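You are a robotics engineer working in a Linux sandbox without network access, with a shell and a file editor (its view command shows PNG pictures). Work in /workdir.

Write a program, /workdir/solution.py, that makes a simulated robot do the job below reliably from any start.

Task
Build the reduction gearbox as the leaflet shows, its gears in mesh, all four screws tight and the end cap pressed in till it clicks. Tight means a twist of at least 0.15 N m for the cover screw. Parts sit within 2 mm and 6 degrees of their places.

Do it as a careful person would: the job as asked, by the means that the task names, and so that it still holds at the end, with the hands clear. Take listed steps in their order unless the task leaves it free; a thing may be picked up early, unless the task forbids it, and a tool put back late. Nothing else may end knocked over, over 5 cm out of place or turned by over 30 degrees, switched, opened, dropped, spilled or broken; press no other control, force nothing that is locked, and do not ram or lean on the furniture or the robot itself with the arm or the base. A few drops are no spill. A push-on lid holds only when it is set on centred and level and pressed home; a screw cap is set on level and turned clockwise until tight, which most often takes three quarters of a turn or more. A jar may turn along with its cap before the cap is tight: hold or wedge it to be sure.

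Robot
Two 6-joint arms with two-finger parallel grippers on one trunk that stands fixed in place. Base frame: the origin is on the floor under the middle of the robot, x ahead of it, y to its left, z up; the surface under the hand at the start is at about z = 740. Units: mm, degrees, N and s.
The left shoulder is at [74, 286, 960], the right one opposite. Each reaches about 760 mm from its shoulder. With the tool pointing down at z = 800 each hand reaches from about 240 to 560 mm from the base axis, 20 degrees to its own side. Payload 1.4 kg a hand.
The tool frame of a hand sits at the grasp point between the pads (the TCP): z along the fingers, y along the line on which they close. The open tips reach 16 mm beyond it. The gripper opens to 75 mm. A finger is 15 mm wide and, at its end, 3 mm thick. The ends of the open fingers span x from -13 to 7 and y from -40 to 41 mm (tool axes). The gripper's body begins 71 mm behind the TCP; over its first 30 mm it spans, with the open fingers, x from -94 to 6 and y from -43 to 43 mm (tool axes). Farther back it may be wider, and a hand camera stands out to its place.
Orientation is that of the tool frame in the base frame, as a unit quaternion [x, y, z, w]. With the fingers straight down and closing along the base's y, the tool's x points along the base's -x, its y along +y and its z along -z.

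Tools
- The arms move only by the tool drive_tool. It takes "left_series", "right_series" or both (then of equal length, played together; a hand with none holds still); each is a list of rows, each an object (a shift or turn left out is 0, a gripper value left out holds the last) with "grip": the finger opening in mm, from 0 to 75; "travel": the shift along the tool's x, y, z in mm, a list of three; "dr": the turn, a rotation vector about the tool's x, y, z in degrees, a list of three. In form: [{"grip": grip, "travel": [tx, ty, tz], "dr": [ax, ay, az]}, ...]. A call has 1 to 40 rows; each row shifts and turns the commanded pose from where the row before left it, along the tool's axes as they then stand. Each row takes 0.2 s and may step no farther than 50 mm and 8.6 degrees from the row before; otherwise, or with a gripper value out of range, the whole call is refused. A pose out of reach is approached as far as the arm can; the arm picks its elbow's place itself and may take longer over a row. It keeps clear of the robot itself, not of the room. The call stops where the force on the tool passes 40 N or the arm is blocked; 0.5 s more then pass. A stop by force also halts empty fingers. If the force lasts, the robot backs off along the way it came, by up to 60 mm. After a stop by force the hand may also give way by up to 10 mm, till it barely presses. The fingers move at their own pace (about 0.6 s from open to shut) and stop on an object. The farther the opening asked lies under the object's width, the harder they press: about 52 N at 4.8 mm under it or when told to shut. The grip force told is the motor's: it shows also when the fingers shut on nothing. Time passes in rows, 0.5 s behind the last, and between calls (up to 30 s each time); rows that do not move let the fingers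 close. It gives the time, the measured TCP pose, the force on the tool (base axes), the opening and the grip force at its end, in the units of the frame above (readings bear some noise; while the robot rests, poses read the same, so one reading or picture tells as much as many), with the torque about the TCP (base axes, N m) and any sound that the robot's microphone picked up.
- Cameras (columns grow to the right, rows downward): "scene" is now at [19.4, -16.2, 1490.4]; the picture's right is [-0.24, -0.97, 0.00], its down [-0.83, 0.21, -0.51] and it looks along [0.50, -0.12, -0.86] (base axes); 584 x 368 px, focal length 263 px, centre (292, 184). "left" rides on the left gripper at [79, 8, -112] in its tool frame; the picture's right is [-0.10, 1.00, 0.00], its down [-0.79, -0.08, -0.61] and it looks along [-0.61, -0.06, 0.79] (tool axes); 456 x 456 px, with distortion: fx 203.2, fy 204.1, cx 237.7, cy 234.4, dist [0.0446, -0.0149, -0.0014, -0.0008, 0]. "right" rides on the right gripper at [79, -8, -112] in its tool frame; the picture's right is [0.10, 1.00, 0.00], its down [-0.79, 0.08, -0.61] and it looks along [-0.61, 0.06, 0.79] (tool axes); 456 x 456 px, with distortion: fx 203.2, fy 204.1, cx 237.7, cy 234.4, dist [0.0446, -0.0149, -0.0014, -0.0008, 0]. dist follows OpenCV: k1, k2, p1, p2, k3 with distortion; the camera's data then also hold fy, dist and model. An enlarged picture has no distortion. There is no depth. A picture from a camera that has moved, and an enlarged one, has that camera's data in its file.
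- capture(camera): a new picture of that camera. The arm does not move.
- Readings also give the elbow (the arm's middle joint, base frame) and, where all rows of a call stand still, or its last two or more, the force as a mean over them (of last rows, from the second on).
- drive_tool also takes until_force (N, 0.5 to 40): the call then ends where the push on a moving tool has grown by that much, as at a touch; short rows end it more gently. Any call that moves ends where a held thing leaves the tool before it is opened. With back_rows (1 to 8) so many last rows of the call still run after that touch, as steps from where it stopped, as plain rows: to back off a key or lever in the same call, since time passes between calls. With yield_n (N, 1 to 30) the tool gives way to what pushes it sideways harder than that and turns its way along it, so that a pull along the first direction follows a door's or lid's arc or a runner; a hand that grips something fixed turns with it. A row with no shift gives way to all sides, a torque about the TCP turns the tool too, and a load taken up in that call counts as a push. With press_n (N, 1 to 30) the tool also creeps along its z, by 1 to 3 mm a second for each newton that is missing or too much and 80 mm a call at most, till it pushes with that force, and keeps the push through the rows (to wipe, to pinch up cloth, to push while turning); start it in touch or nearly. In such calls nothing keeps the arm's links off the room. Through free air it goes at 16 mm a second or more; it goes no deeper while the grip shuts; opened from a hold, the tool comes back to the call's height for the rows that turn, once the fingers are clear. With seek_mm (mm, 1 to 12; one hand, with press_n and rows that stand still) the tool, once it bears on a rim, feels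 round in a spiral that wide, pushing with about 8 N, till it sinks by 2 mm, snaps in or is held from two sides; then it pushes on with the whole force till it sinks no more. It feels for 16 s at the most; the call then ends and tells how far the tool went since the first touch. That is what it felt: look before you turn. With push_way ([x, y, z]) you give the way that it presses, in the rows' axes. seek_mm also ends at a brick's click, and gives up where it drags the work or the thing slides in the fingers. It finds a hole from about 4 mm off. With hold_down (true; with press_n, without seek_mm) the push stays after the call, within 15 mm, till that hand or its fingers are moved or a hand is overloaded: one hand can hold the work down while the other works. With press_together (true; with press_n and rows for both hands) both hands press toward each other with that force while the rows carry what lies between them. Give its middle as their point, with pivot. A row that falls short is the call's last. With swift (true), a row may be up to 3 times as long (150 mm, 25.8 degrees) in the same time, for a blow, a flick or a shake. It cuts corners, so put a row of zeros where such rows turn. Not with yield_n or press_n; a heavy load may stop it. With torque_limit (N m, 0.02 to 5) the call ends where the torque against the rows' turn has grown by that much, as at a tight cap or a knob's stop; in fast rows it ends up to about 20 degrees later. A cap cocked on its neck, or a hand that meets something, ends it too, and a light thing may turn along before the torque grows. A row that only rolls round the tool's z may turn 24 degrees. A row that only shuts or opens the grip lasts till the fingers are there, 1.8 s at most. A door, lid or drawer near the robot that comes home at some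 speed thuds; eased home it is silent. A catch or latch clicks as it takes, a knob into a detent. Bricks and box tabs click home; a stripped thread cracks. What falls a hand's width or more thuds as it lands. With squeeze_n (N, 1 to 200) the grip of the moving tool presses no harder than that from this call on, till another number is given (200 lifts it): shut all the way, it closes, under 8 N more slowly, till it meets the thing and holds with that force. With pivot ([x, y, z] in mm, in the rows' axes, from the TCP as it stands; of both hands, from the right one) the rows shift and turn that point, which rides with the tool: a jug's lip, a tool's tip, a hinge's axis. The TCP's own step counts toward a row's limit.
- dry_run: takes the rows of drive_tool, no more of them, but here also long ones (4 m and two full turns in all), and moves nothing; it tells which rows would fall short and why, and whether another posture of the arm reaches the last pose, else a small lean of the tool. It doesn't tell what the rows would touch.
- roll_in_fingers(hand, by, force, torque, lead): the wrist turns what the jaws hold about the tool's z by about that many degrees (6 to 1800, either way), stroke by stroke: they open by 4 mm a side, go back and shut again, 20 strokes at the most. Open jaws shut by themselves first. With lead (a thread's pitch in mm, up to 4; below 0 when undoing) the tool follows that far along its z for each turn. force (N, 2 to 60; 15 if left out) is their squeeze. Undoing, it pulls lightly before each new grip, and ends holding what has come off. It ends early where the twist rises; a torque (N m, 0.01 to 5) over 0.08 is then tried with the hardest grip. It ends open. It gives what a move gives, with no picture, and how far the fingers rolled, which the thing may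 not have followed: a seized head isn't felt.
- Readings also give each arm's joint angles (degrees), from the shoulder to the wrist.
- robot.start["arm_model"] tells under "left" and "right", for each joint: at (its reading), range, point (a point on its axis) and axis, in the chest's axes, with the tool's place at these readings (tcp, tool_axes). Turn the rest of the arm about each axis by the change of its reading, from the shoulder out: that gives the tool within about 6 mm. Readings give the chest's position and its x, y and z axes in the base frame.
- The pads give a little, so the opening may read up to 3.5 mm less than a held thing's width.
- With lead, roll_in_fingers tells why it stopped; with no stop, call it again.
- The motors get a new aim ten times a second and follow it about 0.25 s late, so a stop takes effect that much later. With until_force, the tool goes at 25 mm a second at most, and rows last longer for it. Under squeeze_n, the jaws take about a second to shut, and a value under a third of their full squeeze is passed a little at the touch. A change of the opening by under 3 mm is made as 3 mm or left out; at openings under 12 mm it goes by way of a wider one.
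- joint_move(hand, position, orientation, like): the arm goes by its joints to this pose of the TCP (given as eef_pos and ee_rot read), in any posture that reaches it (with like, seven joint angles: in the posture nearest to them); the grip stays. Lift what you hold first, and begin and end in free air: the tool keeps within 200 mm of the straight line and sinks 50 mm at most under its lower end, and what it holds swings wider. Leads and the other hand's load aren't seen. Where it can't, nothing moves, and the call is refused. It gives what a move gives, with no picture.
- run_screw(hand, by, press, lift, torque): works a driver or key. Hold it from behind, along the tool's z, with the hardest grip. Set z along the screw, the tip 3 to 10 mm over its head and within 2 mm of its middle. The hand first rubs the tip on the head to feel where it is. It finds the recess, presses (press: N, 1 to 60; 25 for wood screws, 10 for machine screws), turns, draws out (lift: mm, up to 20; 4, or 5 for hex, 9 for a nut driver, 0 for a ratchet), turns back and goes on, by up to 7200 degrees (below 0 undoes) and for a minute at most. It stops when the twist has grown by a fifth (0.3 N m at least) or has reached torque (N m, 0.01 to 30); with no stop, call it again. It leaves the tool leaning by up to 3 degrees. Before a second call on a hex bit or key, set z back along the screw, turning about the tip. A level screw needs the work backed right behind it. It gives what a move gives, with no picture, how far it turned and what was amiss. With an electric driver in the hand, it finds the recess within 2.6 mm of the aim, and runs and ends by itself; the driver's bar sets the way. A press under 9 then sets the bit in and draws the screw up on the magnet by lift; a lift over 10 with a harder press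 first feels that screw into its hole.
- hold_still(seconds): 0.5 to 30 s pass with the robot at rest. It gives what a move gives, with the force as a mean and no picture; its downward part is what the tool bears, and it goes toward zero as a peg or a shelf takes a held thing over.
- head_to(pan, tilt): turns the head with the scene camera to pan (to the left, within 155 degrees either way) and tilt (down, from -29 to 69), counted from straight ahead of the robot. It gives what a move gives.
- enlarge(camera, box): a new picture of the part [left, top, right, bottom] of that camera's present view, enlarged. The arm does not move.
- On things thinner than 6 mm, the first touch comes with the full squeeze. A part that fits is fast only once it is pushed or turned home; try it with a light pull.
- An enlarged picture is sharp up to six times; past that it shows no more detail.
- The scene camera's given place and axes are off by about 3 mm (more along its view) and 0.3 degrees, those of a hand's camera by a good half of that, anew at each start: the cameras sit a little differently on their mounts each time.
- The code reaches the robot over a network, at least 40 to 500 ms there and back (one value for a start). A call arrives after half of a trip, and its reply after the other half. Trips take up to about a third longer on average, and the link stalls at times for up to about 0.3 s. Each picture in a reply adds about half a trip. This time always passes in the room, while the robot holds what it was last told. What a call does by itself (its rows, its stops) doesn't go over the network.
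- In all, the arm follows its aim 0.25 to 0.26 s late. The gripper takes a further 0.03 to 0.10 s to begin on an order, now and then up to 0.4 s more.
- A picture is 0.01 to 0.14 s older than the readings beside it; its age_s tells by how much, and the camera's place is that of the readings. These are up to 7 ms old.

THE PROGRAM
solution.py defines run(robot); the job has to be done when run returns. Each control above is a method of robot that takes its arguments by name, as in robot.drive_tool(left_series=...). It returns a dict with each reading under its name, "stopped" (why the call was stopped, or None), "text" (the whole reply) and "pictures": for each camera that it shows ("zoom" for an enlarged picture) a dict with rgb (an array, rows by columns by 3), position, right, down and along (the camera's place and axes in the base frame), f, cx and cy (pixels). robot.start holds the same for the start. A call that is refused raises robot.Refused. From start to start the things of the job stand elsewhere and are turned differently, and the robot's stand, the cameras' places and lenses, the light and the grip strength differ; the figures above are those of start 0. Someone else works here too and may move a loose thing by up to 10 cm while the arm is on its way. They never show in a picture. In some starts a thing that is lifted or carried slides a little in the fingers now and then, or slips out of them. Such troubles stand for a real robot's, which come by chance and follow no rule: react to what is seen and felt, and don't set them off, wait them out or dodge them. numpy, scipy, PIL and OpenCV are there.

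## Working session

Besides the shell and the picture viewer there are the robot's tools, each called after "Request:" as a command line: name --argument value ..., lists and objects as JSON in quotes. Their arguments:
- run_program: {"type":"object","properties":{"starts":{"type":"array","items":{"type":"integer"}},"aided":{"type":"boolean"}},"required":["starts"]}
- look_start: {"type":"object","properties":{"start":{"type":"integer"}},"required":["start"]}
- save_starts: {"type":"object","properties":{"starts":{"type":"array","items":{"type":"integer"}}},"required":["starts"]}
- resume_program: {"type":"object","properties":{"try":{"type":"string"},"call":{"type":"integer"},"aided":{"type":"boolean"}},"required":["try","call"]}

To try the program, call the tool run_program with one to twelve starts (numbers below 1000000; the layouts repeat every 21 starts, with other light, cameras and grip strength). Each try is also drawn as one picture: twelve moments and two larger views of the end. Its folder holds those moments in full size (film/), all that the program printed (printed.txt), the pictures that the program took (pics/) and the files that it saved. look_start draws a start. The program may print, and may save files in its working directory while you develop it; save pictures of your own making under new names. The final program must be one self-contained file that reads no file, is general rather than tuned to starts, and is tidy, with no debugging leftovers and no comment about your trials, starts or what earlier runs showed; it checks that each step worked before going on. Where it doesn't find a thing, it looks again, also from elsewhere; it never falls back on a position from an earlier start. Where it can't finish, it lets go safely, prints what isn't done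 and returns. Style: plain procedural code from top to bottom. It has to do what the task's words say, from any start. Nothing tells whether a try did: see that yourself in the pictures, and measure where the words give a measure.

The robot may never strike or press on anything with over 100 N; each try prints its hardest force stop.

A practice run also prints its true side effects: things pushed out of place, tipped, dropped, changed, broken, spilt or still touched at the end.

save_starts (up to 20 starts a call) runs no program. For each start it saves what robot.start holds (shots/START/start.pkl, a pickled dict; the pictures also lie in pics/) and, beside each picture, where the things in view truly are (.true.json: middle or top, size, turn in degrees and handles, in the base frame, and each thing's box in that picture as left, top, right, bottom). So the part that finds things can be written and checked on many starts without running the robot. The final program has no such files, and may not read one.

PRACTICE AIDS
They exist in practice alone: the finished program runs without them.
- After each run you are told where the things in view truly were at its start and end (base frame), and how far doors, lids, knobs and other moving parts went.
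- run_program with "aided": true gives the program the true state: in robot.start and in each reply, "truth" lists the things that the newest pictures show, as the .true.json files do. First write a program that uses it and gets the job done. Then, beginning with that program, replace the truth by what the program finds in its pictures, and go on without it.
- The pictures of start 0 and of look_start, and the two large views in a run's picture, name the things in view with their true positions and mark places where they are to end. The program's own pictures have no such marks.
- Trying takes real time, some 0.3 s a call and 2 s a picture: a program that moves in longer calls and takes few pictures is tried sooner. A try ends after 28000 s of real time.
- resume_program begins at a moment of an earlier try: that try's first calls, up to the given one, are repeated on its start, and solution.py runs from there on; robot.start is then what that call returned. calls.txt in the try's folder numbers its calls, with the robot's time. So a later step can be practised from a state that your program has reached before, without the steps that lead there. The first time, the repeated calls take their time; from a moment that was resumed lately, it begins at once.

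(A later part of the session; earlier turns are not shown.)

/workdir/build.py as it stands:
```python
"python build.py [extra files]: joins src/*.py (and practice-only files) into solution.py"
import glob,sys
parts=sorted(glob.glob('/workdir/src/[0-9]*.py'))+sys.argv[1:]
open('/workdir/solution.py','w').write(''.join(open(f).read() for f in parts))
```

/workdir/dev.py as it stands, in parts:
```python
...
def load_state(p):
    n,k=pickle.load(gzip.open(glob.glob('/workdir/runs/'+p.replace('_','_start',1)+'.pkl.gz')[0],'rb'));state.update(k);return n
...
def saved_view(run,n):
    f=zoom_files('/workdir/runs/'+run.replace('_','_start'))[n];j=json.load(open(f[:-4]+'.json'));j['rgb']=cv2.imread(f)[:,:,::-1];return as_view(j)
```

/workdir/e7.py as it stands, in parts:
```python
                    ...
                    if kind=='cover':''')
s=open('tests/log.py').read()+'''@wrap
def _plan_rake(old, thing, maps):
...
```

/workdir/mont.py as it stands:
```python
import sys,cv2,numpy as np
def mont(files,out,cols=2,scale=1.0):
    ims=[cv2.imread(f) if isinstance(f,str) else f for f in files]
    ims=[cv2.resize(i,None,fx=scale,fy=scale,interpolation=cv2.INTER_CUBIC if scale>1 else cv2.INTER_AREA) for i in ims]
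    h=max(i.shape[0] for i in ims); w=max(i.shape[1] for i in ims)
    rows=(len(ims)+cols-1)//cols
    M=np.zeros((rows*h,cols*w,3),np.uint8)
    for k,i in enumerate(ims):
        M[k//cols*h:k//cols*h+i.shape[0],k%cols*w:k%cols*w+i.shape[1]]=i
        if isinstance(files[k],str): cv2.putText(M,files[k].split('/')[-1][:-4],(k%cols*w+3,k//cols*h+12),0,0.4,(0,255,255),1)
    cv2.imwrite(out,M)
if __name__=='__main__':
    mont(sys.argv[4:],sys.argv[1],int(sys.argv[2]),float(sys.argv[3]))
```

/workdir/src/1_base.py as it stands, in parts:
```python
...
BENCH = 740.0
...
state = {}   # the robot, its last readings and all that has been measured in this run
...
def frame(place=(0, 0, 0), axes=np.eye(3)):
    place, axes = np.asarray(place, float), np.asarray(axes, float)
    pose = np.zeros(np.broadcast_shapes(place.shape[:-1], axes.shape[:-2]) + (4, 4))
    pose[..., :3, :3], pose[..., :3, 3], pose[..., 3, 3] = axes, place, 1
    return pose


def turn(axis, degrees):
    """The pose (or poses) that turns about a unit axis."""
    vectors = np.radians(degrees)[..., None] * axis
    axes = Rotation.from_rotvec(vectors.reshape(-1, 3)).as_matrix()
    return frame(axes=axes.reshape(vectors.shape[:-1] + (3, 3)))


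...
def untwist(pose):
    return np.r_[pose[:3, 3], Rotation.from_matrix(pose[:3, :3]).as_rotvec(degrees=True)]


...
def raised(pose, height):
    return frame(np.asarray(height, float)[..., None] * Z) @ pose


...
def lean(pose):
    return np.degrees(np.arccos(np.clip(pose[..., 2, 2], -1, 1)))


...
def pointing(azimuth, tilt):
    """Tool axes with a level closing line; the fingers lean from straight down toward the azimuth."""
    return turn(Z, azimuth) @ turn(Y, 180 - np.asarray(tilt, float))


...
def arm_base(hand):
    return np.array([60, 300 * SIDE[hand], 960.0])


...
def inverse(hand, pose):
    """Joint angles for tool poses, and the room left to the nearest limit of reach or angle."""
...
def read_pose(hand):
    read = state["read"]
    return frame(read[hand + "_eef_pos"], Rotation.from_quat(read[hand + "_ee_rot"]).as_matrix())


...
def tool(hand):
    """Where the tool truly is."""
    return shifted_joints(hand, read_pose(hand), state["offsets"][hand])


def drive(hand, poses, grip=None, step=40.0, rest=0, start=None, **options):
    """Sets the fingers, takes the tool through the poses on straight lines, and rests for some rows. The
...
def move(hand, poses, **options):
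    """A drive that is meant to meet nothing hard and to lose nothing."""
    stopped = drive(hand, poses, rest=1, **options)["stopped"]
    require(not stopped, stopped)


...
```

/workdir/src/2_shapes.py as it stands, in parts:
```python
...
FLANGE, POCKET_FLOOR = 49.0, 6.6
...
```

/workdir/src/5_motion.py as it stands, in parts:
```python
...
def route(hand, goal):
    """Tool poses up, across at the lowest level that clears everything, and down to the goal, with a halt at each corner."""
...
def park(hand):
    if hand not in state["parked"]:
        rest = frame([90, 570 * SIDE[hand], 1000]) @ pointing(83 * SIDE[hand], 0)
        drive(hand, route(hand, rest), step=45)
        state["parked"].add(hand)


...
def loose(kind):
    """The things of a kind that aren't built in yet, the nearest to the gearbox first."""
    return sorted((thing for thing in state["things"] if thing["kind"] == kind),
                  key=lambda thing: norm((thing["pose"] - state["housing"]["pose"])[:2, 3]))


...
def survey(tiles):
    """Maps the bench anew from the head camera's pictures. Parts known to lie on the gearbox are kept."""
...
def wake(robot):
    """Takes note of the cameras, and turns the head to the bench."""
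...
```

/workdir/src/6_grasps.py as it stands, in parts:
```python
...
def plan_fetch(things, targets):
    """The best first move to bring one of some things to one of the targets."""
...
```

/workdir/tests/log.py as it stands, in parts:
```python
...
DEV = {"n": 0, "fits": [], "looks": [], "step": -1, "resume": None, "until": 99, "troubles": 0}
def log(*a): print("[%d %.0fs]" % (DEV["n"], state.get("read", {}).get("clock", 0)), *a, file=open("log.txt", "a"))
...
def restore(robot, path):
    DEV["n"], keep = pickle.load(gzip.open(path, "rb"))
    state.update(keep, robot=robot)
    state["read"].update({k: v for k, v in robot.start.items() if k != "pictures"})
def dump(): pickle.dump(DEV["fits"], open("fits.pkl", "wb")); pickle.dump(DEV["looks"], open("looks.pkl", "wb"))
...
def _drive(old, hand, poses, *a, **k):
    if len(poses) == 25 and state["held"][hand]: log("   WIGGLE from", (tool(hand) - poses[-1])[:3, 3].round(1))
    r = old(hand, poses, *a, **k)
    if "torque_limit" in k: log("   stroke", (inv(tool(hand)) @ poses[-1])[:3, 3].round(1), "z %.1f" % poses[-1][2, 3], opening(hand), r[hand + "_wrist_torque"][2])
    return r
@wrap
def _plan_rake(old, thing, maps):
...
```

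View /workdir/v/b.png

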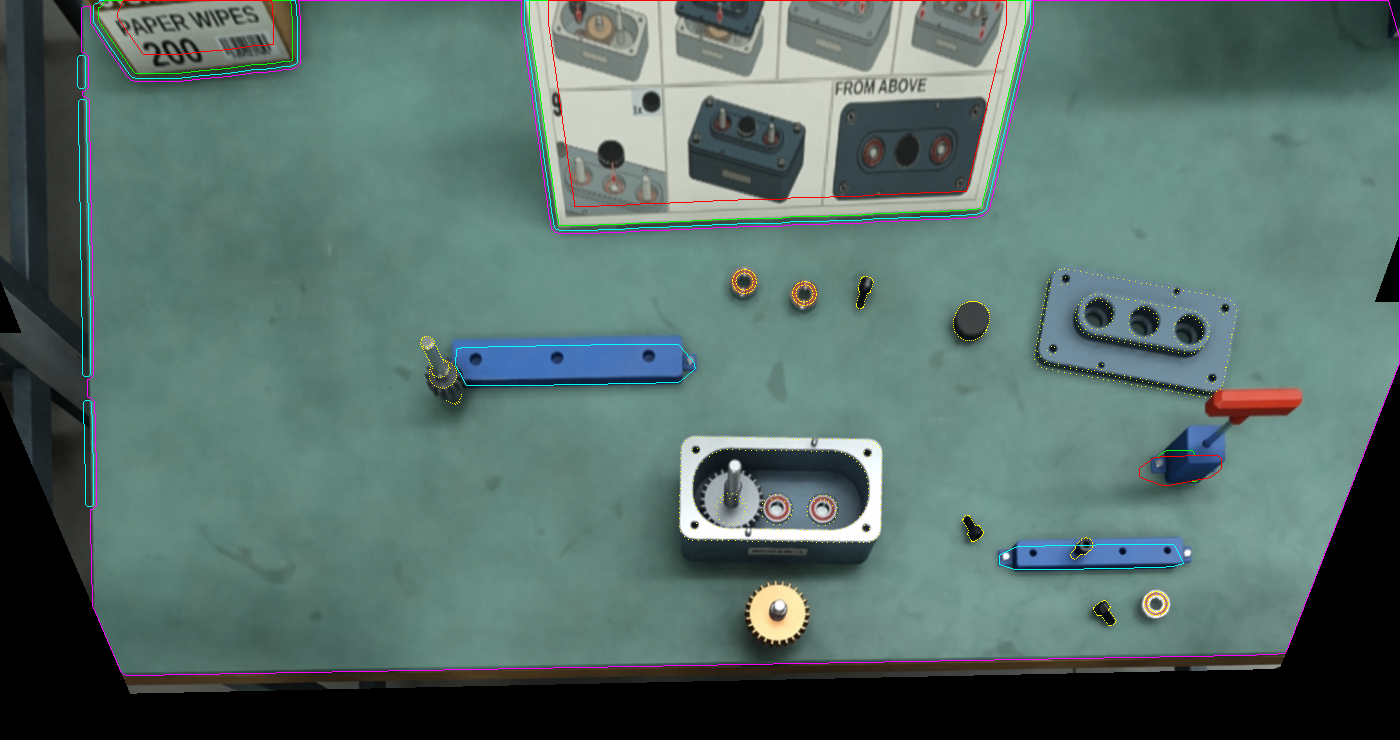

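View /workdir/v/a.png

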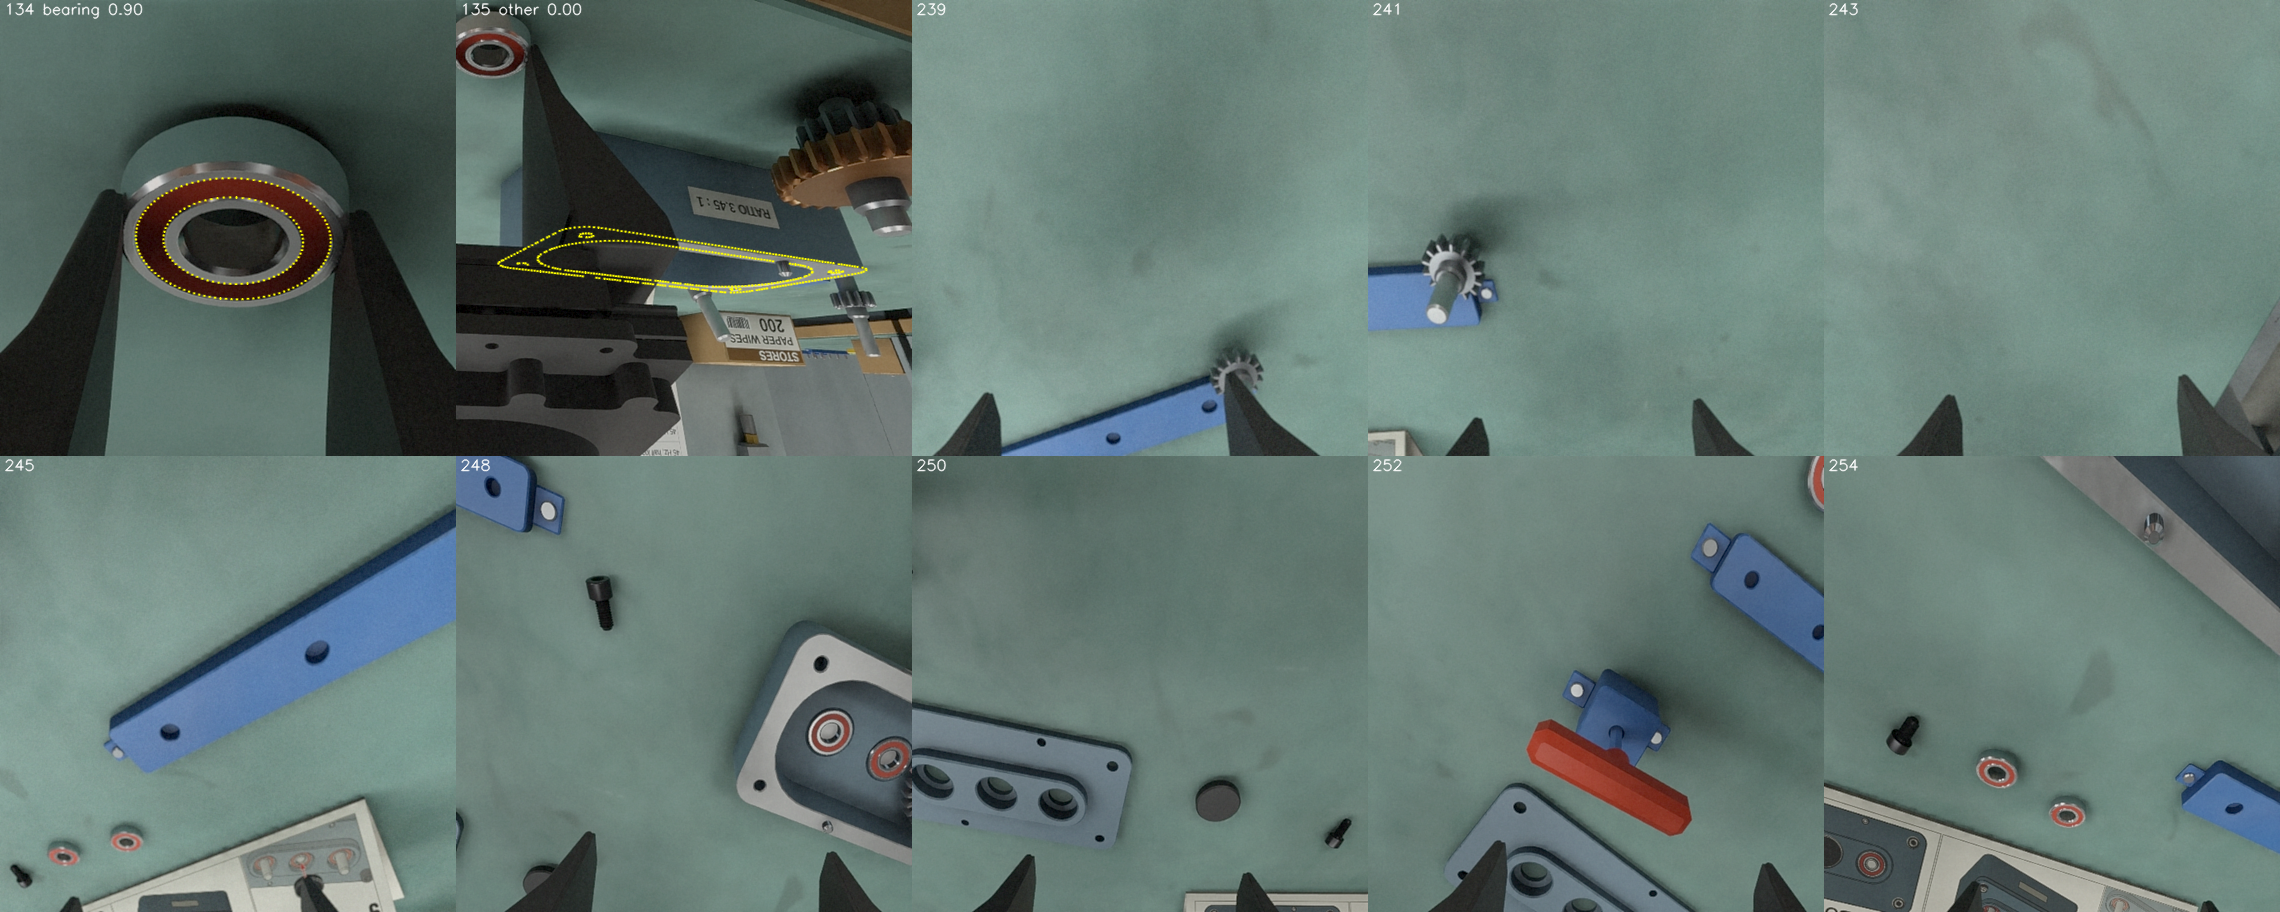

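```bash
cd /workdir && sed -n '/STEP 2 bearing/,/TROUBLE/p' runs/034_start116/log.txt | cut -c1-260; sed -n '130,137p' runs/034_start116/calls.txt; cat > t56.py <<'E'
from dev import *
import dev
load_state('034_116/step5')
tiles=[saved_view('034_116',n) for n in range(256,262)]
old=dev.find_round
def fr(view,masks,kind,patch,racks):
    r=old(view,masks,kind,patch,racks);print(kind,len(patch),patch.mean(0),r[1], None if r[0] is None else (r[0][:3,3],lean(r[0])));return r
dev.find_round=fr
oc=dev.colours
def co(view):
    m=oc(view);im=np.hstack([view['rgb'][560:680,720:840,::-1]]+[np.repeat(255*m[k][560:680,720:840,None],3,2) for k in ('brass','red','thing','mat')]).astype('u1');cv2.imwrite('v/a.png',cv2.resize(im,None,fx=3,fy=3));print(view['rgb'][600:630:8,760:800:10]);return m
dev.colours=co
survey(tiles)
E
python t56.py
```

```text
[124 270s] ==== STEP 2 bearing
[124 270s]  plan bearing [ 306. -226.  740.] lean 0 right cost 0.42 final w 28 gap 6 tilts 20 20 0.3s
[124 270s]  PICK bearing right
[126 276s]    look r bearing q 1.00 [-0.3 -1.  -1.9 -0.3  0.2  0. ]
[128 277s]    look r bearing q 1.00 [-0.2  0.9 -0.3 -0.1 -0.1  0. ]
[130 279s]    look r bearing q 0.98 [-0.1 -0.2  0.1  0.1  0.1  0. ]
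[132 282s]   picked 26.7 54.7 [ 0.  -0.  -0.5 -0.1  0.1  0. ]
[134 284s]    look r bearing q 0.91 [ 0.6  0.2 -0.2  0.  -0.2 -0. ]
[135 284s]    look r gearbox q 0.00 None
[135 284s] TROUBLE the gearbox isn't seen where it was < ['require', 'look_at_gearbox', 'insert', 'install', 'f', 'persist']
130 279.6 s enlarge
131 281.2 s drive_tool
132 282.5 s drive_tool
133 283.6 s drive_tool
134 283.9 s enlarge
135 284.4 s enlarge
136 288.1 s drive_tool
137 288.4 s enlarge
[[[254.14 224.16 160.21]
  [253.91 226.98 165.08]
  [236.4  229.49 214.55]
  [254.96 235.63 174.75]]

 [[254.77 228.71 165.45]
  [111.27 100.34  85.59]
  [254.16 254.12 254.07]
  [254.51 232.78 170.79]]

 [[254.7  228.73 166.88]
  [104.    75.92  47.82]
  [ 56.24  51.02  50.56]
  [254.88 230.2  168.97]]

 [[254.41 233.4  172.14]
  [254.49 210.4  146.22]
  [249.78 195.12 131.5 ]
  [254.56 231.78 170.18]]]
cap 995 [970.59 321.18] 0.8378151260504202 (array([ 593.97, -268.34,  739.92]), np.float64(0.1740785092138388))
cap 791 [449.91 374.84] 0.28808123791218565 (array([537.43, 254.35, 740.08]), np.float64(0.029309647252112596))
pinion 698 [445.17 375.1 ] 0.5275211122332768 (array([520.76, 245.23, 739.88]), np.float64(0.18088417225987727))
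screw 234 [1103.71  612.71] 0.771776302155241 (array([ 295.69, -410.77,  742.88]), np.float64(78.49934627635157))
screw 218 [971.79 529.1 ] 0.7461139896373057 (array([ 401.42, -264.09,  743.11]), np.float64(78.67705119061553))
screw 203 [760.89 643.55] 0.5128847495134994 (array([274.95, -76.92, 743.22]), np.float64(77.73384977849564))
screw 196 [1075.84  556.53] 0.6358306522270957 (array([ 363.09, -371.53,  744.03]), np.float64(0.011039875207094107))
screw 176 [862.35 294.09] 0.6777014981082566 (array([ 611.11, -158.27,  743.23]), np.float64(79.65478593822385))
screw 101 [775.46 615.55] 0.13168503090567052 (array([312.95, -91.52, 743.03]), np.float64(78.03529735698186))
screw 92 [686.75 366.79] 0.011637663051023428 (array([540.56,  11.51, 744.05]), np.float64(0.01196505881177969))
screw 83 [1085.99  543.35] 0.6294558096089582 (array([ 361.02, -369.13,  743.94]), np.float64(0.012799725469893627))
```

View /workdir/v/a.png

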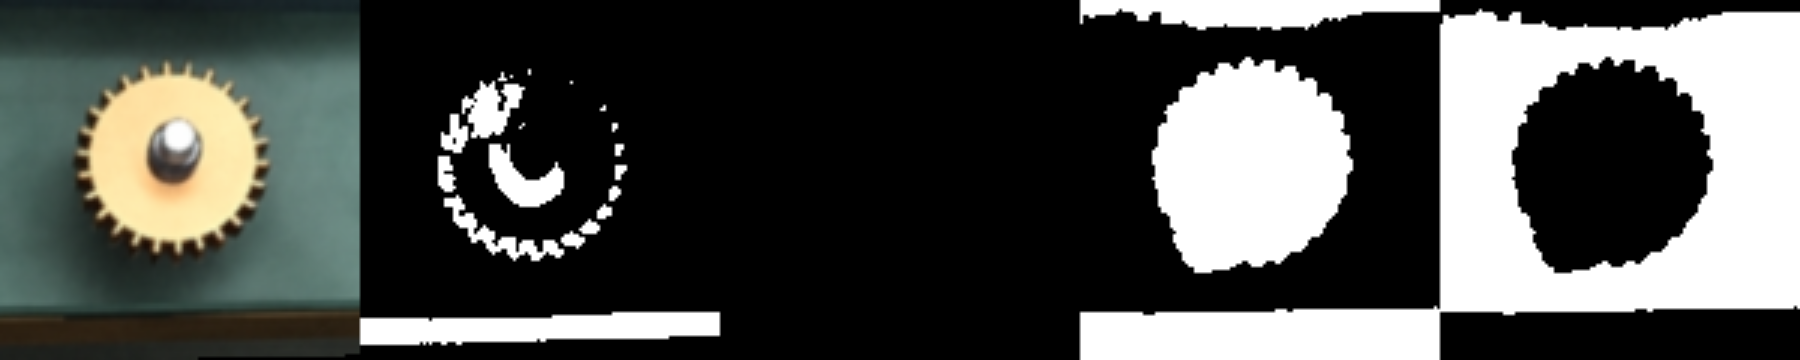

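```bash
cd /workdir && python - <<'E'
import re
s=open('tests/log.py').read()
s=s.replace('''    r = old(hand, poses, *a, **k)
    if "torque_limit"''','''    r = old(hand, poses, *a, **k)
    if len(poses) and norm((poses[-1] - tool(hand))[:3, 3]) > 22 and "torque_limit" not in k: log("   SHORT", (poses[-1] - tool(hand))[:3, 3].round(), "at", tool(hand)[:3, 3].round(), len(poses), r["text"][:330].replace("\\n", " "))
    if "torque_limit"''')
open('tests/log.py','w').write(s)
E
cat > tests/e.py <<'E'
DEV["resume"] = ("034_start116", 2); DEV["until"] = 2
@wrap
def _route(old, hand, goal):
    r = old(hand, goal); log("route", np.array(r)[:, :3, 3].round(), inverse(hand, np.array(r))[0].round()); return r
E
python build.py tests/log.py tests/e.py
```

```text
(no output)
```

Request:
resume_program --try "034_start116" --call 124

```text
start 116: the program ran to its end; ended at 342 s after 40 calls; force stops 0; side effects: none; picture: runs/036_start116/film.png
truly, at the start (base frame, mm): gearbox housing middle [475.0, -192.0, 769.0], turned 89.0 degrees; sealed bearing middle [296.0, -232.0, 744.0], turned 137.0 degrees; sealed bearing middle [611.0, -115.0, 744.0], turned -21.0 degrees; sealed bearing middle [316.0, 114.0, 744.0], turned 126.0 degrees; sealed bearing middle [346.0, -220.0, 744.0], turned -175.0 degrees; sealed bearing middle [625.0, -55.0, 744.0], turned -90.0 degrees; sealed bearing middle [386.0, -19.0, 744.0], turned 56.0 degrees; output shaft middle [503.0, 28.0, 779.0], turned 114.0 degrees; cluster gear shaft middle [356.0, -101.0, 768.0], turned 36.0 degrees; input pinion shaft middle [518.0, 234.0, 780.0], turned 88.0 degrees; gearbox cover middle [571.0, -444.0, 749.0], turned 79.0 degrees; end cap middle [582.0, -279.0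, 746.0], turned -119.0 degrees; cover screw middle [612.0, -173.0, 745.0], turned 111.0 degrees; cover screw middle [350.0, -378.0, 756.0], turned -90.0 degrees; cover screw middle [379.0, -277.0, 745.0], turned 75.0 degrees; cover screw middle [291.0, -408.0, 745.0], turned 169.0 degrees
truly, at the end (base frame, mm): gearbox housing middle [397.0, -83.0, 769.0], turned 88.0 degrees; sealed bearing middle [397.0, -83.0, 751.0], turned 107.0 degrees; sealed bearing middle [611.0, -115.0, 744.0], turned -21.0 degrees; sealed bearing middle [316.0, 114.0, 744.0], turned 126.0 degrees; sealed bearing middle [395.0, -128.0, 751.0], turned -71.0 degrees; sealed bearing middle [625.0, -55.0, 744.0], turned -90.0 degrees; sealed bearing middle [299.0, -457.0, 744.0], turned -6.0 degrees; output shaft middle [503.0, 28.0, 779.0], turned 114.0 degrees; cluster gear shaft middle [287.0, -79.0, 768.0], turned 51.0 degrees; input pinion shaft middle [518.0, 234.0, 780.0], turned 88.0 degrees; gearbox cover middle [571.0, -444.0, 749.0], turned 79.0 degrees; end cap middle [582.0, -279.0, 746.0], turned -119.0 degrees; cover screw middle [350.0, -378.0, 756.0], turned -90.0 degrees; cover screw middle [379.0, -277.0, 745.0], turned 75.0 degrees; cover screw middle [291.0, -408.0, 745.0], turned 169.0 degrees; red hex key middle [440.0, -490.0, 796.0], turned -90.0 degrees
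Stopped because enough. Not done: floor bearing, output shaft, cluster gear, input pinion, cover, cover bearing, cover bearing, cover bearing, screw, screw, screw, screw, end cap.
```

```bash
cd /workdir && sed -n '/picked/,/TROUBLE/p' runs/036_start116/log.txt | head -40 | cut -c1-500
```

```text
[149 318s]   picked 26.7 55.3 [ 0.6 -0.   1.5  0.  -0.1 -0. ]
[149 318s] route [[ 304. -226.  825.]
 [ 304. -226.  825.]
 [ 329. -201.  830.]
 [ 352. -173.  833.]
 [ 372. -142.  833.]
 [ 389. -109.  831.]
 [ 403.  -75.  826.]
 [ 403.  -75.  826.]
 [ 403.  -75.  826.]] [[ 18.   8. 133.  30.  86. -26.]
 [ 18.   8. 133.  30.  86. -26.]
 [ 21.  14. 124.  33.  87. -17.]
 [ 24.  20. 116.  36.  89.  -9.]
 [ 27.  25. 107.  38.  90.   0.]
 [ 30.  31.  98.  41.  92.   9.]
 [ 33.  37.  90.  43.  93.  18.]
 [ 33.  37.  90.  43.  93.  18.]
 [ 33.  37.  90.  43.  93.  18.]]
[151 321s]    look r bearing q 0.94 [ 0.1  0.2 -0.2  0.2 -0.  -0. ]
[152 321s]    look r gearbox q 0.81 [ 0.4 -0.4  0.9 -0.  -0.   0. ]
[153 321s]    look r gearbox q 0.82 [ 0.  -0.1  0.9 -0.1 -0.1  0. ]
[155 325s]    look r gearbox q 0.81 [-0.8 -0.5  0.5  0.   0.  -0.1]
[155 325s]   aligned 62 [-0.17  1.24 63.39] lean 0.1
[156 325s]    look r gearbox q 0.80 [-0.   0.   0.5  0.   0.   0. ]
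[158 328s]    look r gearbox q 0.84 [ 0.7  0.3  0.5  0.   0.2 -0.1]
[158 328s]   aligned 10 [ 0.3   0.3  11.95] lean 0.1
[159 331s]   sink 4.5 ok [ 0.81 -0.29  5.66] lean 0.1 [-2.6, -1.8, 3.4]
[159 331s]   let go 26.7
[162 334s]    look r gearbox q 0.81 [-0.3  0.3  0.8 -0.1  0.   0.2]
[163 334s]    look r bearing q 1.00 [-1.1 -0.2 -5.8  0.1  0.  -0. ]
[163 334s]   INSPECT bearing [-0.38  0.52  6.89] lean 0.1
[163 334s] route [[ 405.  -75.  844.]
 [ 405.  -75.  844.]
 [ 421. -114.  852.]
 [ 432. -154.  861.]
 [ 440. -194.  870.]
 [ 443. -234.  878.]
 [ 441. -274.  886.]
 [ 436. -312.  895.]
 [ 426. -350.  903.]
```

```bash
cd /workdir && grep -vE "^ \[|^\[\[" runs/036_start116/log.txt | head -30 | cut -c1-420; grep -n -A14 -m2 "route" runs/036_start116/log.txt | head -60
```

```text
[124 271s] ==== STEP 2 bearing
[124 271s]  plan bearing [ 306. -226.  740.] lean 0 right cost 0.42 final w 28 gap 6 tilts 20 20 0.3s
[124 271s]  PICK bearing right
[124 271s] route [[ 405. -121.  846.]
[126 276s]    look r bearing q 1.00 [-0.4 -1.1 -2.1 -0.3  0.2  0. ]
[128 277s]    look r bearing q 1.00 [-0.1  0.7 -0.  -0.  -0.   0. ]
[130 279s]    look r bearing q 0.99 [-0.2  0.8  0.   0.1  0.1 -0. ]
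[132 281s]    look r bearing q 0.99 [-0.4 -0.  -0.1 -0.   0.1  0. ]
[134 284s]   let go 0.0
[136 287s] TROUBLE the fingers have missed the bearing < ['pick', 'fetch', 'install', 'f', 'persist', 'run']
[136 287s] route [[ 302. -226.  791.]
[143 291s]  SURVEY 13s yaw 89.1 hou[404 -75] cov[ 584 -432] bea[ 620 -103] bea[633 -44] bea[320 121] bea[ 306 -226] bea[ 314 -451] out[510  39]L19 cap[ 594 -268] pin[521 245] scr[ 304 -403]L78 scr[ 391 -269]L79 scr[ 622 -162]L80 scr[ 361 -369]
[143 291s]  plan bearing [ 306. -226.  740.] lean 0 right cost 0.46 final w 28 gap 6 tilts 10 10 0.2s
[143 291s]  PICK bearing right
[143 291s] route [[  89. -570.  999.]
[145 313s]    look r bearing q 1.00 [-0.7 -0.4 -2.  -0.1 -0.   0. ]
[147 315s]    look r bearing q 0.98 [ 0.   0.6 -0.  -0.   0.2  0. ]
[149 318s]   picked 26.7 55.3 [ 0.6 -0.   1.5  0.  -0.1 -0. ]
[149 318s] route [[ 304. -226.  825.]
[151 321s]    look r bearing q 0.94 [ 0.1  0.2 -0.2  0.2 -0.  -0. ]
[152 321s]    look r gearbox q 0.81 [ 0.4 -0.4  0.9 -0.  -0.   0. ]
[153 321s]    look r gearbox q 0.82 [ 0.  -0.1  0.9 -0.1 -0.1  0. ]
[155 325s]    look r gearbox q 0.81 [-0.8 -0.5  0.5  0.   0.  -0.1]
[155 325s]   aligned 62 [-0.17  1.24 63.39] lean 0.1
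[156 325s]    look r gearbox q 0.80 [-0.   0.   0.5  0.   0.   0. ]
[158 328s]    look r gearbox q 0.84 [ 0.7  0.3  0.5  0.   0.2 -0.1]
[158 328s]   aligned 10 [ 0.3   0.3  11.95] lean 0.1
[159 331s]   sink 4.5 ok [ 0.81 -0.29  5.66] lean 0.1 [-2.6, -1.8, 3.4]
[159 331s]   let go 26.7
[162 334s]    look r gearbox q 0.81 [-0.3  0.3  0.8 -0.1  0.   0.2]
4:[124 271s] route [[ 405. -121.  846.]
5- [ 405. -121.  846.]
6- [ 399. -134.  843.]
7- [ 391. -147.  839.]
8- [ 383. -159.  835.]
9- [ 373. -171.  831.]
10- [ 363. -182.  826.]
11- [ 352. -193.  821.]
12- [ 341. -202.  816.]
13- [ 329. -211.  811.]
14- [ 317. -219.  805.]
15- [ 304. -226.  800.]
16- [ 304. -226.  800.]
17- [ 304. -226.  800.]] [[ 33.  36.  88.  56.  90. -56.]
18- [ 33.  36.  88.  56.  90. -56.]
--
37:[136 287s] route [[ 302. -226.  791.]
38- [ 302. -226.  791.]
39- [ 318. -258.  802.]
40- [ 329. -293.  814.]
41- [ 333. -330.  828.]
42- [ 332. -367.  842.]
43- [ 324. -405.  857.]
44- [ 310. -441.  873.]
45- [ 290. -474.  890.]
46- [ 264. -504.  907.]
47- [ 234. -529.  925.]
48- [ 201. -548.  944.]
49- [ 165. -562.  962.]
50- [ 128. -569.  981.]
51- [  90. -570. 1000.]
```

```bash
cd /workdir && cat > tests/e.py <<'E'
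DEV["resume"] = ("034_start116", 2); DEV["until"] = 2
@wrap
def _drive(old, hand, poses, *a, **k):
    r = old(hand, poses, *a, **k)
    if len(poses): log("drive", (poses[-1] - tool(hand))[:3, 3].round(1), untwist(inv(tool(hand)) @ poses[-1])[3:].round(1), inverse(hand, read_pose(hand))[0].round(), r["text"][:200].replace("\n", " "))
    return r
E
python build.py tests/log.py tests/e.py
```

```text
(no output)
```

Request:
resume_program --try "034_start116" --call 124

```text
start 116: the program ran to its end; ended at 344 s after 40 calls; force stops 0; side effects: none; picture: runs/037_start116/film.png
truly, at the start (base frame, mm): gearbox housing middle [475.0, -192.0, 769.0], turned 89.0 degrees; sealed bearing middle [296.0, -232.0, 744.0], turned 137.0 degrees; sealed bearing middle [611.0, -115.0, 744.0], turned -21.0 degrees; sealed bearing middle [316.0, 114.0, 744.0], turned 126.0 degrees; sealed bearing middle [346.0, -220.0, 744.0], turned -175.0 degrees; sealed bearing middle [625.0, -55.0, 744.0], turned -90.0 degrees; sealed bearing middle [386.0, -19.0, 744.0], turned 56.0 degrees; output shaft middle [503.0, 28.0, 779.0], turned 114.0 degrees; cluster gear shaft middle [356.0, -101.0, 768.0], turned 36.0 degrees; input pinion shaft middle [518.0, 234.0, 780.0], turned 88.0 degrees; gearbox cover middle [571.0, -444.0, 749.0], turned 79.0 degrees; end cap middle [582.0, -279.0, 746.0], turned -119.0 degrees; cover screw middle [612.0, -173.0, 745.0], turned 111.0 degrees; cover screw middle [350.0, -378.0, 756.0], turned -90.0 degrees; cover screw middle [379.0, -277.0, 745.0], turned 75.0 degrees; cover screw middle [291.0, -408.0, 745.0], turned 169.0 degrees
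truly, at the end (base frame, mm): gearbox housing middle [397.0, -83.0, 769.0], turned 88.0 degrees; sealed bearing middle [397.0, -83.0, 751.0], turned 109.0 degrees; sealed bearing middle [611.0, -115.0, 744.0], turned -21.0 degrees; sealed bearing middle [316.0, 114.0, 744.0], turned 126.0 degrees; sealed bearing middle [395.0, -128.0, 751.0], turned -71.0 degrees; sealed bearing middle [625.0, -55.0, 744.0], turned -90.0 degrees; sealed bearing middle [299.0, -457.0, 744.0], turned -6.0 degrees; output shaft middle [503.0, 28.0, 779.0], turned 114.0 degrees; cluster gear shaft middle [287.0, -79.0, 768.0], turned 51.0 degrees; input pinion shaft middle [518.0, 234.0, 780.0], turned 88.0 degrees; gearbox cover middle [571.0, -444.0, 749.0], turned 79.0 degrees; end cap middle [582.0, -279.0, 746.0], turned -119.0 degrees; cover screw middle [291.0, -408.0, 745.0], turned 169.0 degrees; red hex key middle [440.0, -490.0, 796.0], turned -90.0 degrees
Stopped because enough. Not done: floor bearing, output shaft, cluster gear, input pinion, cover, cover bearing, cover bearing, cover bearing, screw, screw, screw, screw, end cap.
```

```bash
cd /workdir && head -20 runs/037_start116/log.txt | cut -c1-420
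```

```text
[124 271s] ==== STEP 2 bearing
[124 271s]  plan bearing [ 306. -226.  740.] lean 0 right cost 0.42 final w 28 gap 6 tilts 20 20 0.3s
[124 271s]  PICK bearing right
[125 276s] drive [ 0.4  0.5 -0.9] [-0.2  0.   0.2] [ 16.   4. 146.  13.  90.   1.] clock: 275.5 left_eef_pos: [87.4, 568.1, 1002.5] left_ee_rot: [-0.664, 0.748, 0.006, 0.008] left_contact_force: [-0.3, 0.4, 0.3] left_mean force: [0.01, 0.1, 0.26] left_wrist_torque: [-0.01, 0.03, 0.0
[126 276s]    look r bearing q 1.00 [-0.1 -1.1 -2.1 -0.3  0.2 -0. ]
[127 277s] drive [-0.2 -0.5 -1.2] [ 0.1  0.3 -0.1] [ 16.  11. 148.   3.  90.   1.] clock: 277.3 left_eef_pos: [87.4, 568.1, 1002.5] left_ee_rot: [-0.664, 0.748, 0.006, 0.008] left_contact_force: [-0.7, -0.2, -0.4] left_wrist_torque: [0.0, 0.02, 0.06] left_opening: 75.0 left_grip_for
[128 277s]    look r bearing q 0.99 [-0.4  0.5  0.3  0.1  0.1 -0. ]
[129 279s] drive [ 0.1  0.3 -0.1] [-0.1 -0.  -0.1] [ 16.  14. 149.  -0.  90.   1.] clock: 279.4 left_eef_pos: [87.4, 568.1, 1002.5] left_ee_rot: [-0.664, 0.748, 0.006, 0.008] left_contact_force: [-0.3, 0.1, 0.2] left_wrist_torque: [0.02, 0.0, 0.0] left_opening: 75.0 left_grip_force:
[130 281s]   picked 26.7 54.8 [ 0.3  0.   0.2 -0.1  0.1 -0. ]
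[131 282s] STOP stopped in row 4 (right hand): the held thing left the tool; the commanded pose is now the
[131 282s]    SHORT [ 79. 131.  -2.] at [ 323. -206.  829.] 9 clock: 282.3 left_eef_pos: [87.5, 568.1, 1002.5] left_ee_rot: [-0.664, 0.748, 0.006, 0.008] left_contact_force: [-0.4, 0.4, 0.2] left_wrist_torque: [0.02, -0.01, -0.01] left_opening: 75.0 left_grip_force: 0.0 left_joint angles: [-84.1, 8.2, 0.0, 90.4, 80.2, 89.9, -0.8] left_elbow: [66.0, 357.0, 1221.1] right_eef_pos: [314.4, -21
[131 282s] drive [ 78.6 131.4  -1.5] [ 0.3 -0.5  0.6] [ 18.   4. 136.  22.  91.   4.] clock: 282.3 left_eef_pos: [87.5, 568.1, 1002.5] left_ee_rot: [-0.664, 0.748, 0.006, 0.008] left_contact_force: [-0.4, 0.4, 0.2] left_wrist_torque: [0.02, -0.01, -0.01] left_opening: 75.0 left_grip_fo
[131 282s] TROUBLE stopped in row 4 (right hand): the held thing left the tool; the commanded pose is now the measured one < ['require', 'move', 'travel', 'insert', 'install', 'f']
[133 288s] drive [ 0.3 -1.  -2.8] [-0.1  0.3 -0.1] [-85.   9.  89.  84.  89.  -1.] clock: 287.8 left_eef_pos: [87.3, 568.2, 1002.5] left_ee_rot: [-0.665, 0.747, 0.006, 0.008] left_contact_force: [0.2, -0.3, 0.5] left_mean force: [0.08, 0.03, -0.52] left_wrist_torque: [0.03, 0.04, 0.
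[139 288s]  SURVEY 14s yaw 89.1 hou[404 -75] cov[ 584 -432] bea[ 621 -103] bea[633 -44] bea[320 121] bea[ 307 -226] bea[ 314 -451] out[509  39]L22 cap[ 594 -268] pin[521 245] scr[ 391 -269]L79 scr[ 304 -403]L78 scr[ 622 -162]L80 scr[ 363 -372]
[139 288s]  plan bearing [ 307. -226.  740.] lean 0 right cost 0.46 final w 28 gap 6 tilts 10 10 0.2s
[139 288s]  PICK bearing right
[140 311s] drive [-1.3  0.1  0.8] [0.1 0.4 0. ] [ 17.  12. 135.  26.  84. -28.] clock: 311.0 left_eef_pos: [87.2, 568.2, 1002.5] left_ee_rot: [-0.664, 0.748, 0.006, 0.008] left_contact_force: [0.2, -0.9, -0.7] left_mean force: [-0.11, -0.14, -0.33] left_wrist_torque: [-0.01, 0.02
[141 311s]    look r bearing q 0.99 [-1.2 -0.2 -1.7 -0.1  0.   0. ]
[142 313s] drive [ 0.9 -0.2 -0.5] [-0.   0.2  0.2] [ 17.  18. 138.  18.  85. -27.] clock: 312.8 left_eef_pos: [87.2, 568.2, 1002.5] left_ee_rot: [-0.664, 0.748, 0.006, 0.008] left_contact_force: [0.0, 0.5, 0.4] left_wrist_torque: [0.05, 0.03, 0.02] left_opening: 75.0 left_grip_force
```

```bash
cd /workdir && python - <<'E'
from dev import *
load_state('034_116/step2')
for n in (126,128,130,134,135,137):
    v=saved_view('034_116',n);print(n,(v['pose']@inv(state['mount']['right']))[:3,3], lean(v['pose']@inv(state['mount']['right'])))
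E
sed -n '/\[135 284s\] TROUBLE/,/SURVEY/p' runs/034_start116/log.txt | cut -c1-200; cat runs/034_start116/printed.txt | head
```

```text
126 [ 295.12 -234.23  799.84] 162.53961387769394
128 [ 296.19 -233.78  768.97] 163.18052929295808
130 [ 296.03 -233.87  767.48] 162.39773253084516
134 [ 294.74 -233.32  759.98] 163.0808112567445
135 [ 294.74 -233.32  759.98] 163.0808112567445
137 [ 460.43 -248.72  774.38] 163.47087149363685
[135 284s] TROUBLE the gearbox isn't seen where it was < ['require', 'look_at_gearbox', 'insert', 'install', 'f', 'persist']
[135 284s]  SET DOWN [ 474. -239.  740.] lean 0
[137 288s]    look r bearing q 0.94 [-0.  -0.   0.1  0.  -0.1 -0. ]
[139 292s]   let go 26.7
[148 299s]  SURVEY 12s yaw 89.1 hou[404 -75] cov[ 584 -432] bea[ 621 -103] bea[633 -44] bea[ 475 -238] bea[320 121] bea[ 314 -451] out[510  39]L20 cap[ 594 -268] pin[521 245] scr[ 304 -403]L78 scr[ 39
Stopped because no cluster is found. Not done: cluster gear, input pinion, cover, cover bearing, cover bearing, cover bearing, screw, screw, screw, screw, end cap.
```

```bash
cd /workdir && cat > tests/e.py <<'E'

def run(robot):
    restore(robot, "/workdir/runs/034_start116/step2.pkl.gz")
    thing = min(loose("bearing"), key=lambda t: norm(t["pose"][:2, 3] - [306, -226]))
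    target = state["housing"]["pose"] @ frame([0, 0, POCKET_FLOOR + 5])
    plan = plan_fetch([thing], [target]); hand = "right"
    state["held"][hand] = thing, plan["grasp"]
    goal = raised(plan["target"] @ plan["grasp"], 57)
    path = np.array(route(hand, goal)); log(tool(hand), path[:, :3, 3], inverse(hand, path)[0])
    r = drive(hand, path, rest=1, step=45); log(r["stopped"], r["text"], tool(hand))
E
python build.py tests/log.py tests/e.py
```

```text
(no output)
```

Request:
resume_program --try "034_start116" --call 132

```text
start 116: the program ran to its end; ended at 284 s after 1 calls; force stops 0; side effects: gb lower1 is still touched; picture: runs/038_start116/film.png
truly, at the start (base frame, mm): gearbox housing middle [475.0, -192.0, 769.0], turned 89.0 degrees; sealed bearing middle [296.0, -232.0, 744.0], turned 137.0 degrees; sealed bearing middle [611.0, -115.0, 744.0], turned -21.0 degrees; sealed bearing middle [316.0, 114.0, 744.0], turned 126.0 degrees; sealed bearing middle [346.0, -220.0, 744.0], turned -175.0 degrees; sealed bearing middle [625.0, -55.0, 744.0], turned -90.0 degrees; sealed bearing middle [386.0, -19.0, 744.0], turned 56.0 degrees; output shaft middle [503.0, 28.0, 779.0], turned 114.0 degrees; cluster gear shaft middle [356.0, -101.0, 768.0], turned 36.0 degrees; input pinion shaft middle [518.0, 234.0, 780.0], turned 88.0 degrees; gearbox cover middle [571.0, -444.0, 749.0], turned 79.0 degrees; end cap middle [582.0, -279.0, 746.0], turned -119.0 degrees; cover screw middle [612.0, -173.0, 745.0], turned 111.0 degrees; cover screw middle [350.0, -378.0, 756.0], turned -90.0 degrees; cover screw middle [379.0, -277.0, 745.0], turned 75.0 degrees; cover screw middle [291.0, -408.0, 745.0], turned 169.0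 degrees
truly, at the end (base frame, mm): gearbox housing middle [397.0, -83.0, 769.0], turned 88.0 degrees; sealed bearing middle [296.0, -232.0, 747.0], turned 137.0 degrees; sealed bearing middle [611.0, -115.0, 744.0], turned -21.0 degrees; sealed bearing middle [316.0, 114.0, 744.0], turned 126.0 degrees; sealed bearing middle [395.0, -128.0, 751.0], turned -71.0 degrees; sealed bearing middle [625.0, -55.0, 744.0], turned -90.0 degrees; sealed bearing middle [299.0, -457.0, 744.0], turned -6.0 degrees; output shaft middle [503.0, 28.0, 779.0], turned 114.0 degrees; cluster gear shaft middle [287.0, -79.0, 768.0], turned 51.0 degrees; input pinion shaft middle [518.0, 234.0, 780.0], turned 88.0 degrees; gearbox cover middle [571.0, -444.0, 749.0], turned 79.0 degrees; end cap middle [582.0, -279.0, 746.0], turned -119.0 degrees; cover screw middle [350.0, -378.0, 756.0], turned -90.0 degrees; cover screw middle [379.0, -277.0, 745.0], turned 75.0 degrees; red hex key middle [440.0, -490.0, 796.0], turned -90.0 degrees
```

```bash
cd /workdir && cat runs/038_start116/log.txt | cut -c1-600
```

```text
[124 282s]  plan bearing [ 306. -226.  740.] lean 0 right cost 0.42 final w 28 gap 6 tilts 20 20 0.4s
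[124 282s] [[  -0.91   -0.26    0.32  303.28]
 [  -0.25    0.97    0.08 -226.6 ]
 [  -0.34   -0.     -0.94  757.91]
 [   0.      0.      0.      1.  ]] [[ 303.28 -226.6   825.  ]
 [ 303.28 -226.6   825.  ]
 [ 329.17 -201.61  830.77]
 [ 352.5  -173.47  833.93]
 [ 372.72 -142.56  834.5 ]
 [ 389.37 -109.37  832.56]
 [ 402.06  -74.42  828.19]
 [ 402.06  -74.42  828.19]
 [ 402.06  -74.42  828.19]] [[ 16.99  -0.3  142.81  17.94  90.79   1.81]
 [ 16.99  -0.3  142.81  17.94  90.79   1.81]
 [ 20.42   5.64 134.82  20.11  91.96   5.17]
 [ 23.85  11.59 126.83  22.28  93.13   8.53]
 [ 27.27  17.53 118.84  24.46  94.29  11.9 ]
 [ 30.7   23.48 110.85  26.63  95.46  15.26]
 [ 34.13  29.43 102.86  28.8   96.63  18.62]
 [ 34.13  29.43 102.86  28.8   96.63  18.62]
 [ 34.13  29.43 102.86  28.8   96.63  18.62]]
[125 284s]    SHORT [ 99. 152.  67.] at [ 303. -226.  761.] 9 clock: 284.1 left_eef_pos: [87.4, 568.1, 1002.5] left_ee_rot: [-0.664, 0.748, 0.006, 0.008] left_contact_force: [-0.5, 0.5, -0.4] left_wrist_torque: [0.07, 0.02, 0.02] left_opening: 75.0 left_grip_force: 0.1 left_joint angles: [-84.1, 8.2, 0.0, 90.4, 80.2, 89.9, -0.8] left_elbow: [66.2, 356.8, 1221.1] right_eef_pos: [294.0, -233
[125 284s] None clock: 284.1
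left_eef_pos: [87.4, 568.1, 1002.5]
left_ee_rot: [-0.664, 0.748, 0.006, 0.008]
left_contact_force: [-0.5, 0.5, -0.4]
left_wrist_torque: [0.07, 0.02, 0.02]
left_opening: 75.0
left_grip_force: 0.1
left_joint angles: [-84.1, 8.2, 0.0, 90.4, 80.2, 89.9, -0.8]
left_elbow: [66.2, 356.8, 1221.1]
right_eef_pos: [294.0, -233.4, 759.2]
right_ee_rot: [-0.127, 0.981, 0.021, 0.146]
right_contact_force: [-0.6, 0.4, -2.2]
right_wrist_torque: [-0.01, -0.03, -0.05]
right_opening: 26.7
right_grip_force: 55.1
right_joint angles: [15.7, 13.7, 0.0, 148.3, 1.0, 90.0, 1.0]
right_elbow: [140.1, -278.1, 1216.1]
right hand out of reach, approached as far as the arm can: row 1 (row 1: the arm would meet the robot's body; short by 29.0 mm and 0.0 degrees)
right joints allow a turn about the tool's z of: [0.0, -130.0]
chest position: [0.1, 0.1, 960.0]
chest axes: [[1.0, 0.0, 0.0], [0.0, 1.0, 0.0], [0.0, 0.0, 1.0]]
head pan, tilt: [0.0, 58.0] [[  -0.91   -0.26    0.32  303.37]
 [  -0.25    0.97    0.08 -226.08]
 [  -0.34   -0.     -0.94  760.81]
 [   0.      0.      0.      1.  ]]
```

```bash
cd /workdir && cat > tests/e.py <<'E'

def run(robot):
    import re
    wake(robot); state["fixtures"][:] = BENCH + 100
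    park("left"); hand = "right"
    move(hand, [frame([430, -250, 900]) @ pointing(0, 10)])
    out = []
    for az in (-40, 0, 30, 60):
        for tilt in (-25, 0, 20, 35, 48):
            for aside in (0, 60, -60):
                for z in (760, 810, 860, 930):
                    poses = [frame(np.r_[arm_base(hand)[:2], z] + r * turn(Z, az)[:3, 0]) @ pointing(az + aside, tilt) for r in range(420, 120, -10)]
                    here, rows = read_pose(hand), []
                    for p in poses:
                        six = untwist(inv(here) @ p); here = p
                        rows.append({"travel": six[:3].tolist(), "dr": six[3:].tolist()})
                    try: t = robot.dry_run(right_series=rows)["text"]
                    except robot.Refused as e: t = str(e)
                    out.append((az, tilt, aside, z, np.array(poses), t))
    pickle.dump(out, open("dry.pkl", "wb"))
E
python build.py tests/log.py tests/e.py
```

```text
(no output)
```

Request:
run_program --starts '[116]'

```text
start 116: the program ran to its end; ended at 85 s after 244 calls; force stops 0; side effects: none; picture: runs/039_start116/film.png
truly, at the start (base frame, mm): gearbox housing middle [475.0, -192.0, 769.0], turned 89.0 degrees; sealed bearing middle [296.0, -232.0, 744.0], turned 137.0 degrees; sealed bearing middle [611.0, -115.0, 744.0], turned -21.0 degrees; sealed bearing middle [316.0, 114.0, 744.0], turned 126.0 degrees; sealed bearing middle [346.0, -220.0, 744.0], turned -175.0 degrees; sealed bearing middle [625.0, -55.0, 744.0], turned -90.0 degrees; sealed bearing middle [386.0, -19.0, 744.0], turned 56.0 degrees; output shaft middle [503.0, 28.0, 779.0], turned 114.0 degrees; cluster gear shaft middle [356.0, -101.0, 768.0], turned 36.0 degrees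; input pinion shaft middle [518.0, 234.0, 780.0], turned 88.0 degrees; gearbox cover middle [571.0, -444.0, 749.0], turned 79.0 degrees; end cap middle [582.0, -279.0, 746.0], turned -119.0 degrees; cover screw middle [612.0, -173.0, 745.0], turned 111.0 degrees; cover screw middle [350.0, -378.0, 756.0], turned -90.0 degrees; cover screw middle [379.0, -277.0, 745.0], turned 75.0 degrees; cover screw middle [291.0, -408.0, 745.0], turned 169.0 degrees
truly, at the end (base frame, mm): gearbox housing middle [475.0, -192.0, 769.0], turned 89.0 degrees; sealed bearing middle [296.0, -232.0, 744.0], turned 137.0 degrees; sealed bearing middle [611.0, -115.0, 744.0], turned -21.0 degrees; sealed bearing middle [316.0, 114.0, 744.0], turned 126.0 degrees; sealed bearing middle [346.0, -220.0, 744.0], turned -175.0 degrees; sealed bearing middle [625.0, -55.0, 744.0], turned -90.0 degrees; sealed bearing middle [386.0, -19.0, 744.0], turned 56.0 degrees; output shaft middle [503.0, 28.0, 779.0], turned 114.0 degrees; cluster gear shaft middle [356.0, -101.0, 768.0], turned 36.0 degrees; input pinion shaft middle [518.0, 234.0, 780.0], turned 88.0 degrees; gearbox cover middle [571.0, -444.0, 749.0], turned 79.0 degrees; end cap middle [582.0, -279.0, 746.0], turned -119.0 degrees; cover screw middle [612.0, -173.0, 745.0], turned 111.0 degrees; cover screw middle [350.0, -378.0, 756.0], turned -90.0 degrees; cover screw middle [379.0, -277.0, 745.0], turned 75.0 degrees; red hex key middle [440.0, -490.0, 796.0], turned -90.0 degrees
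```

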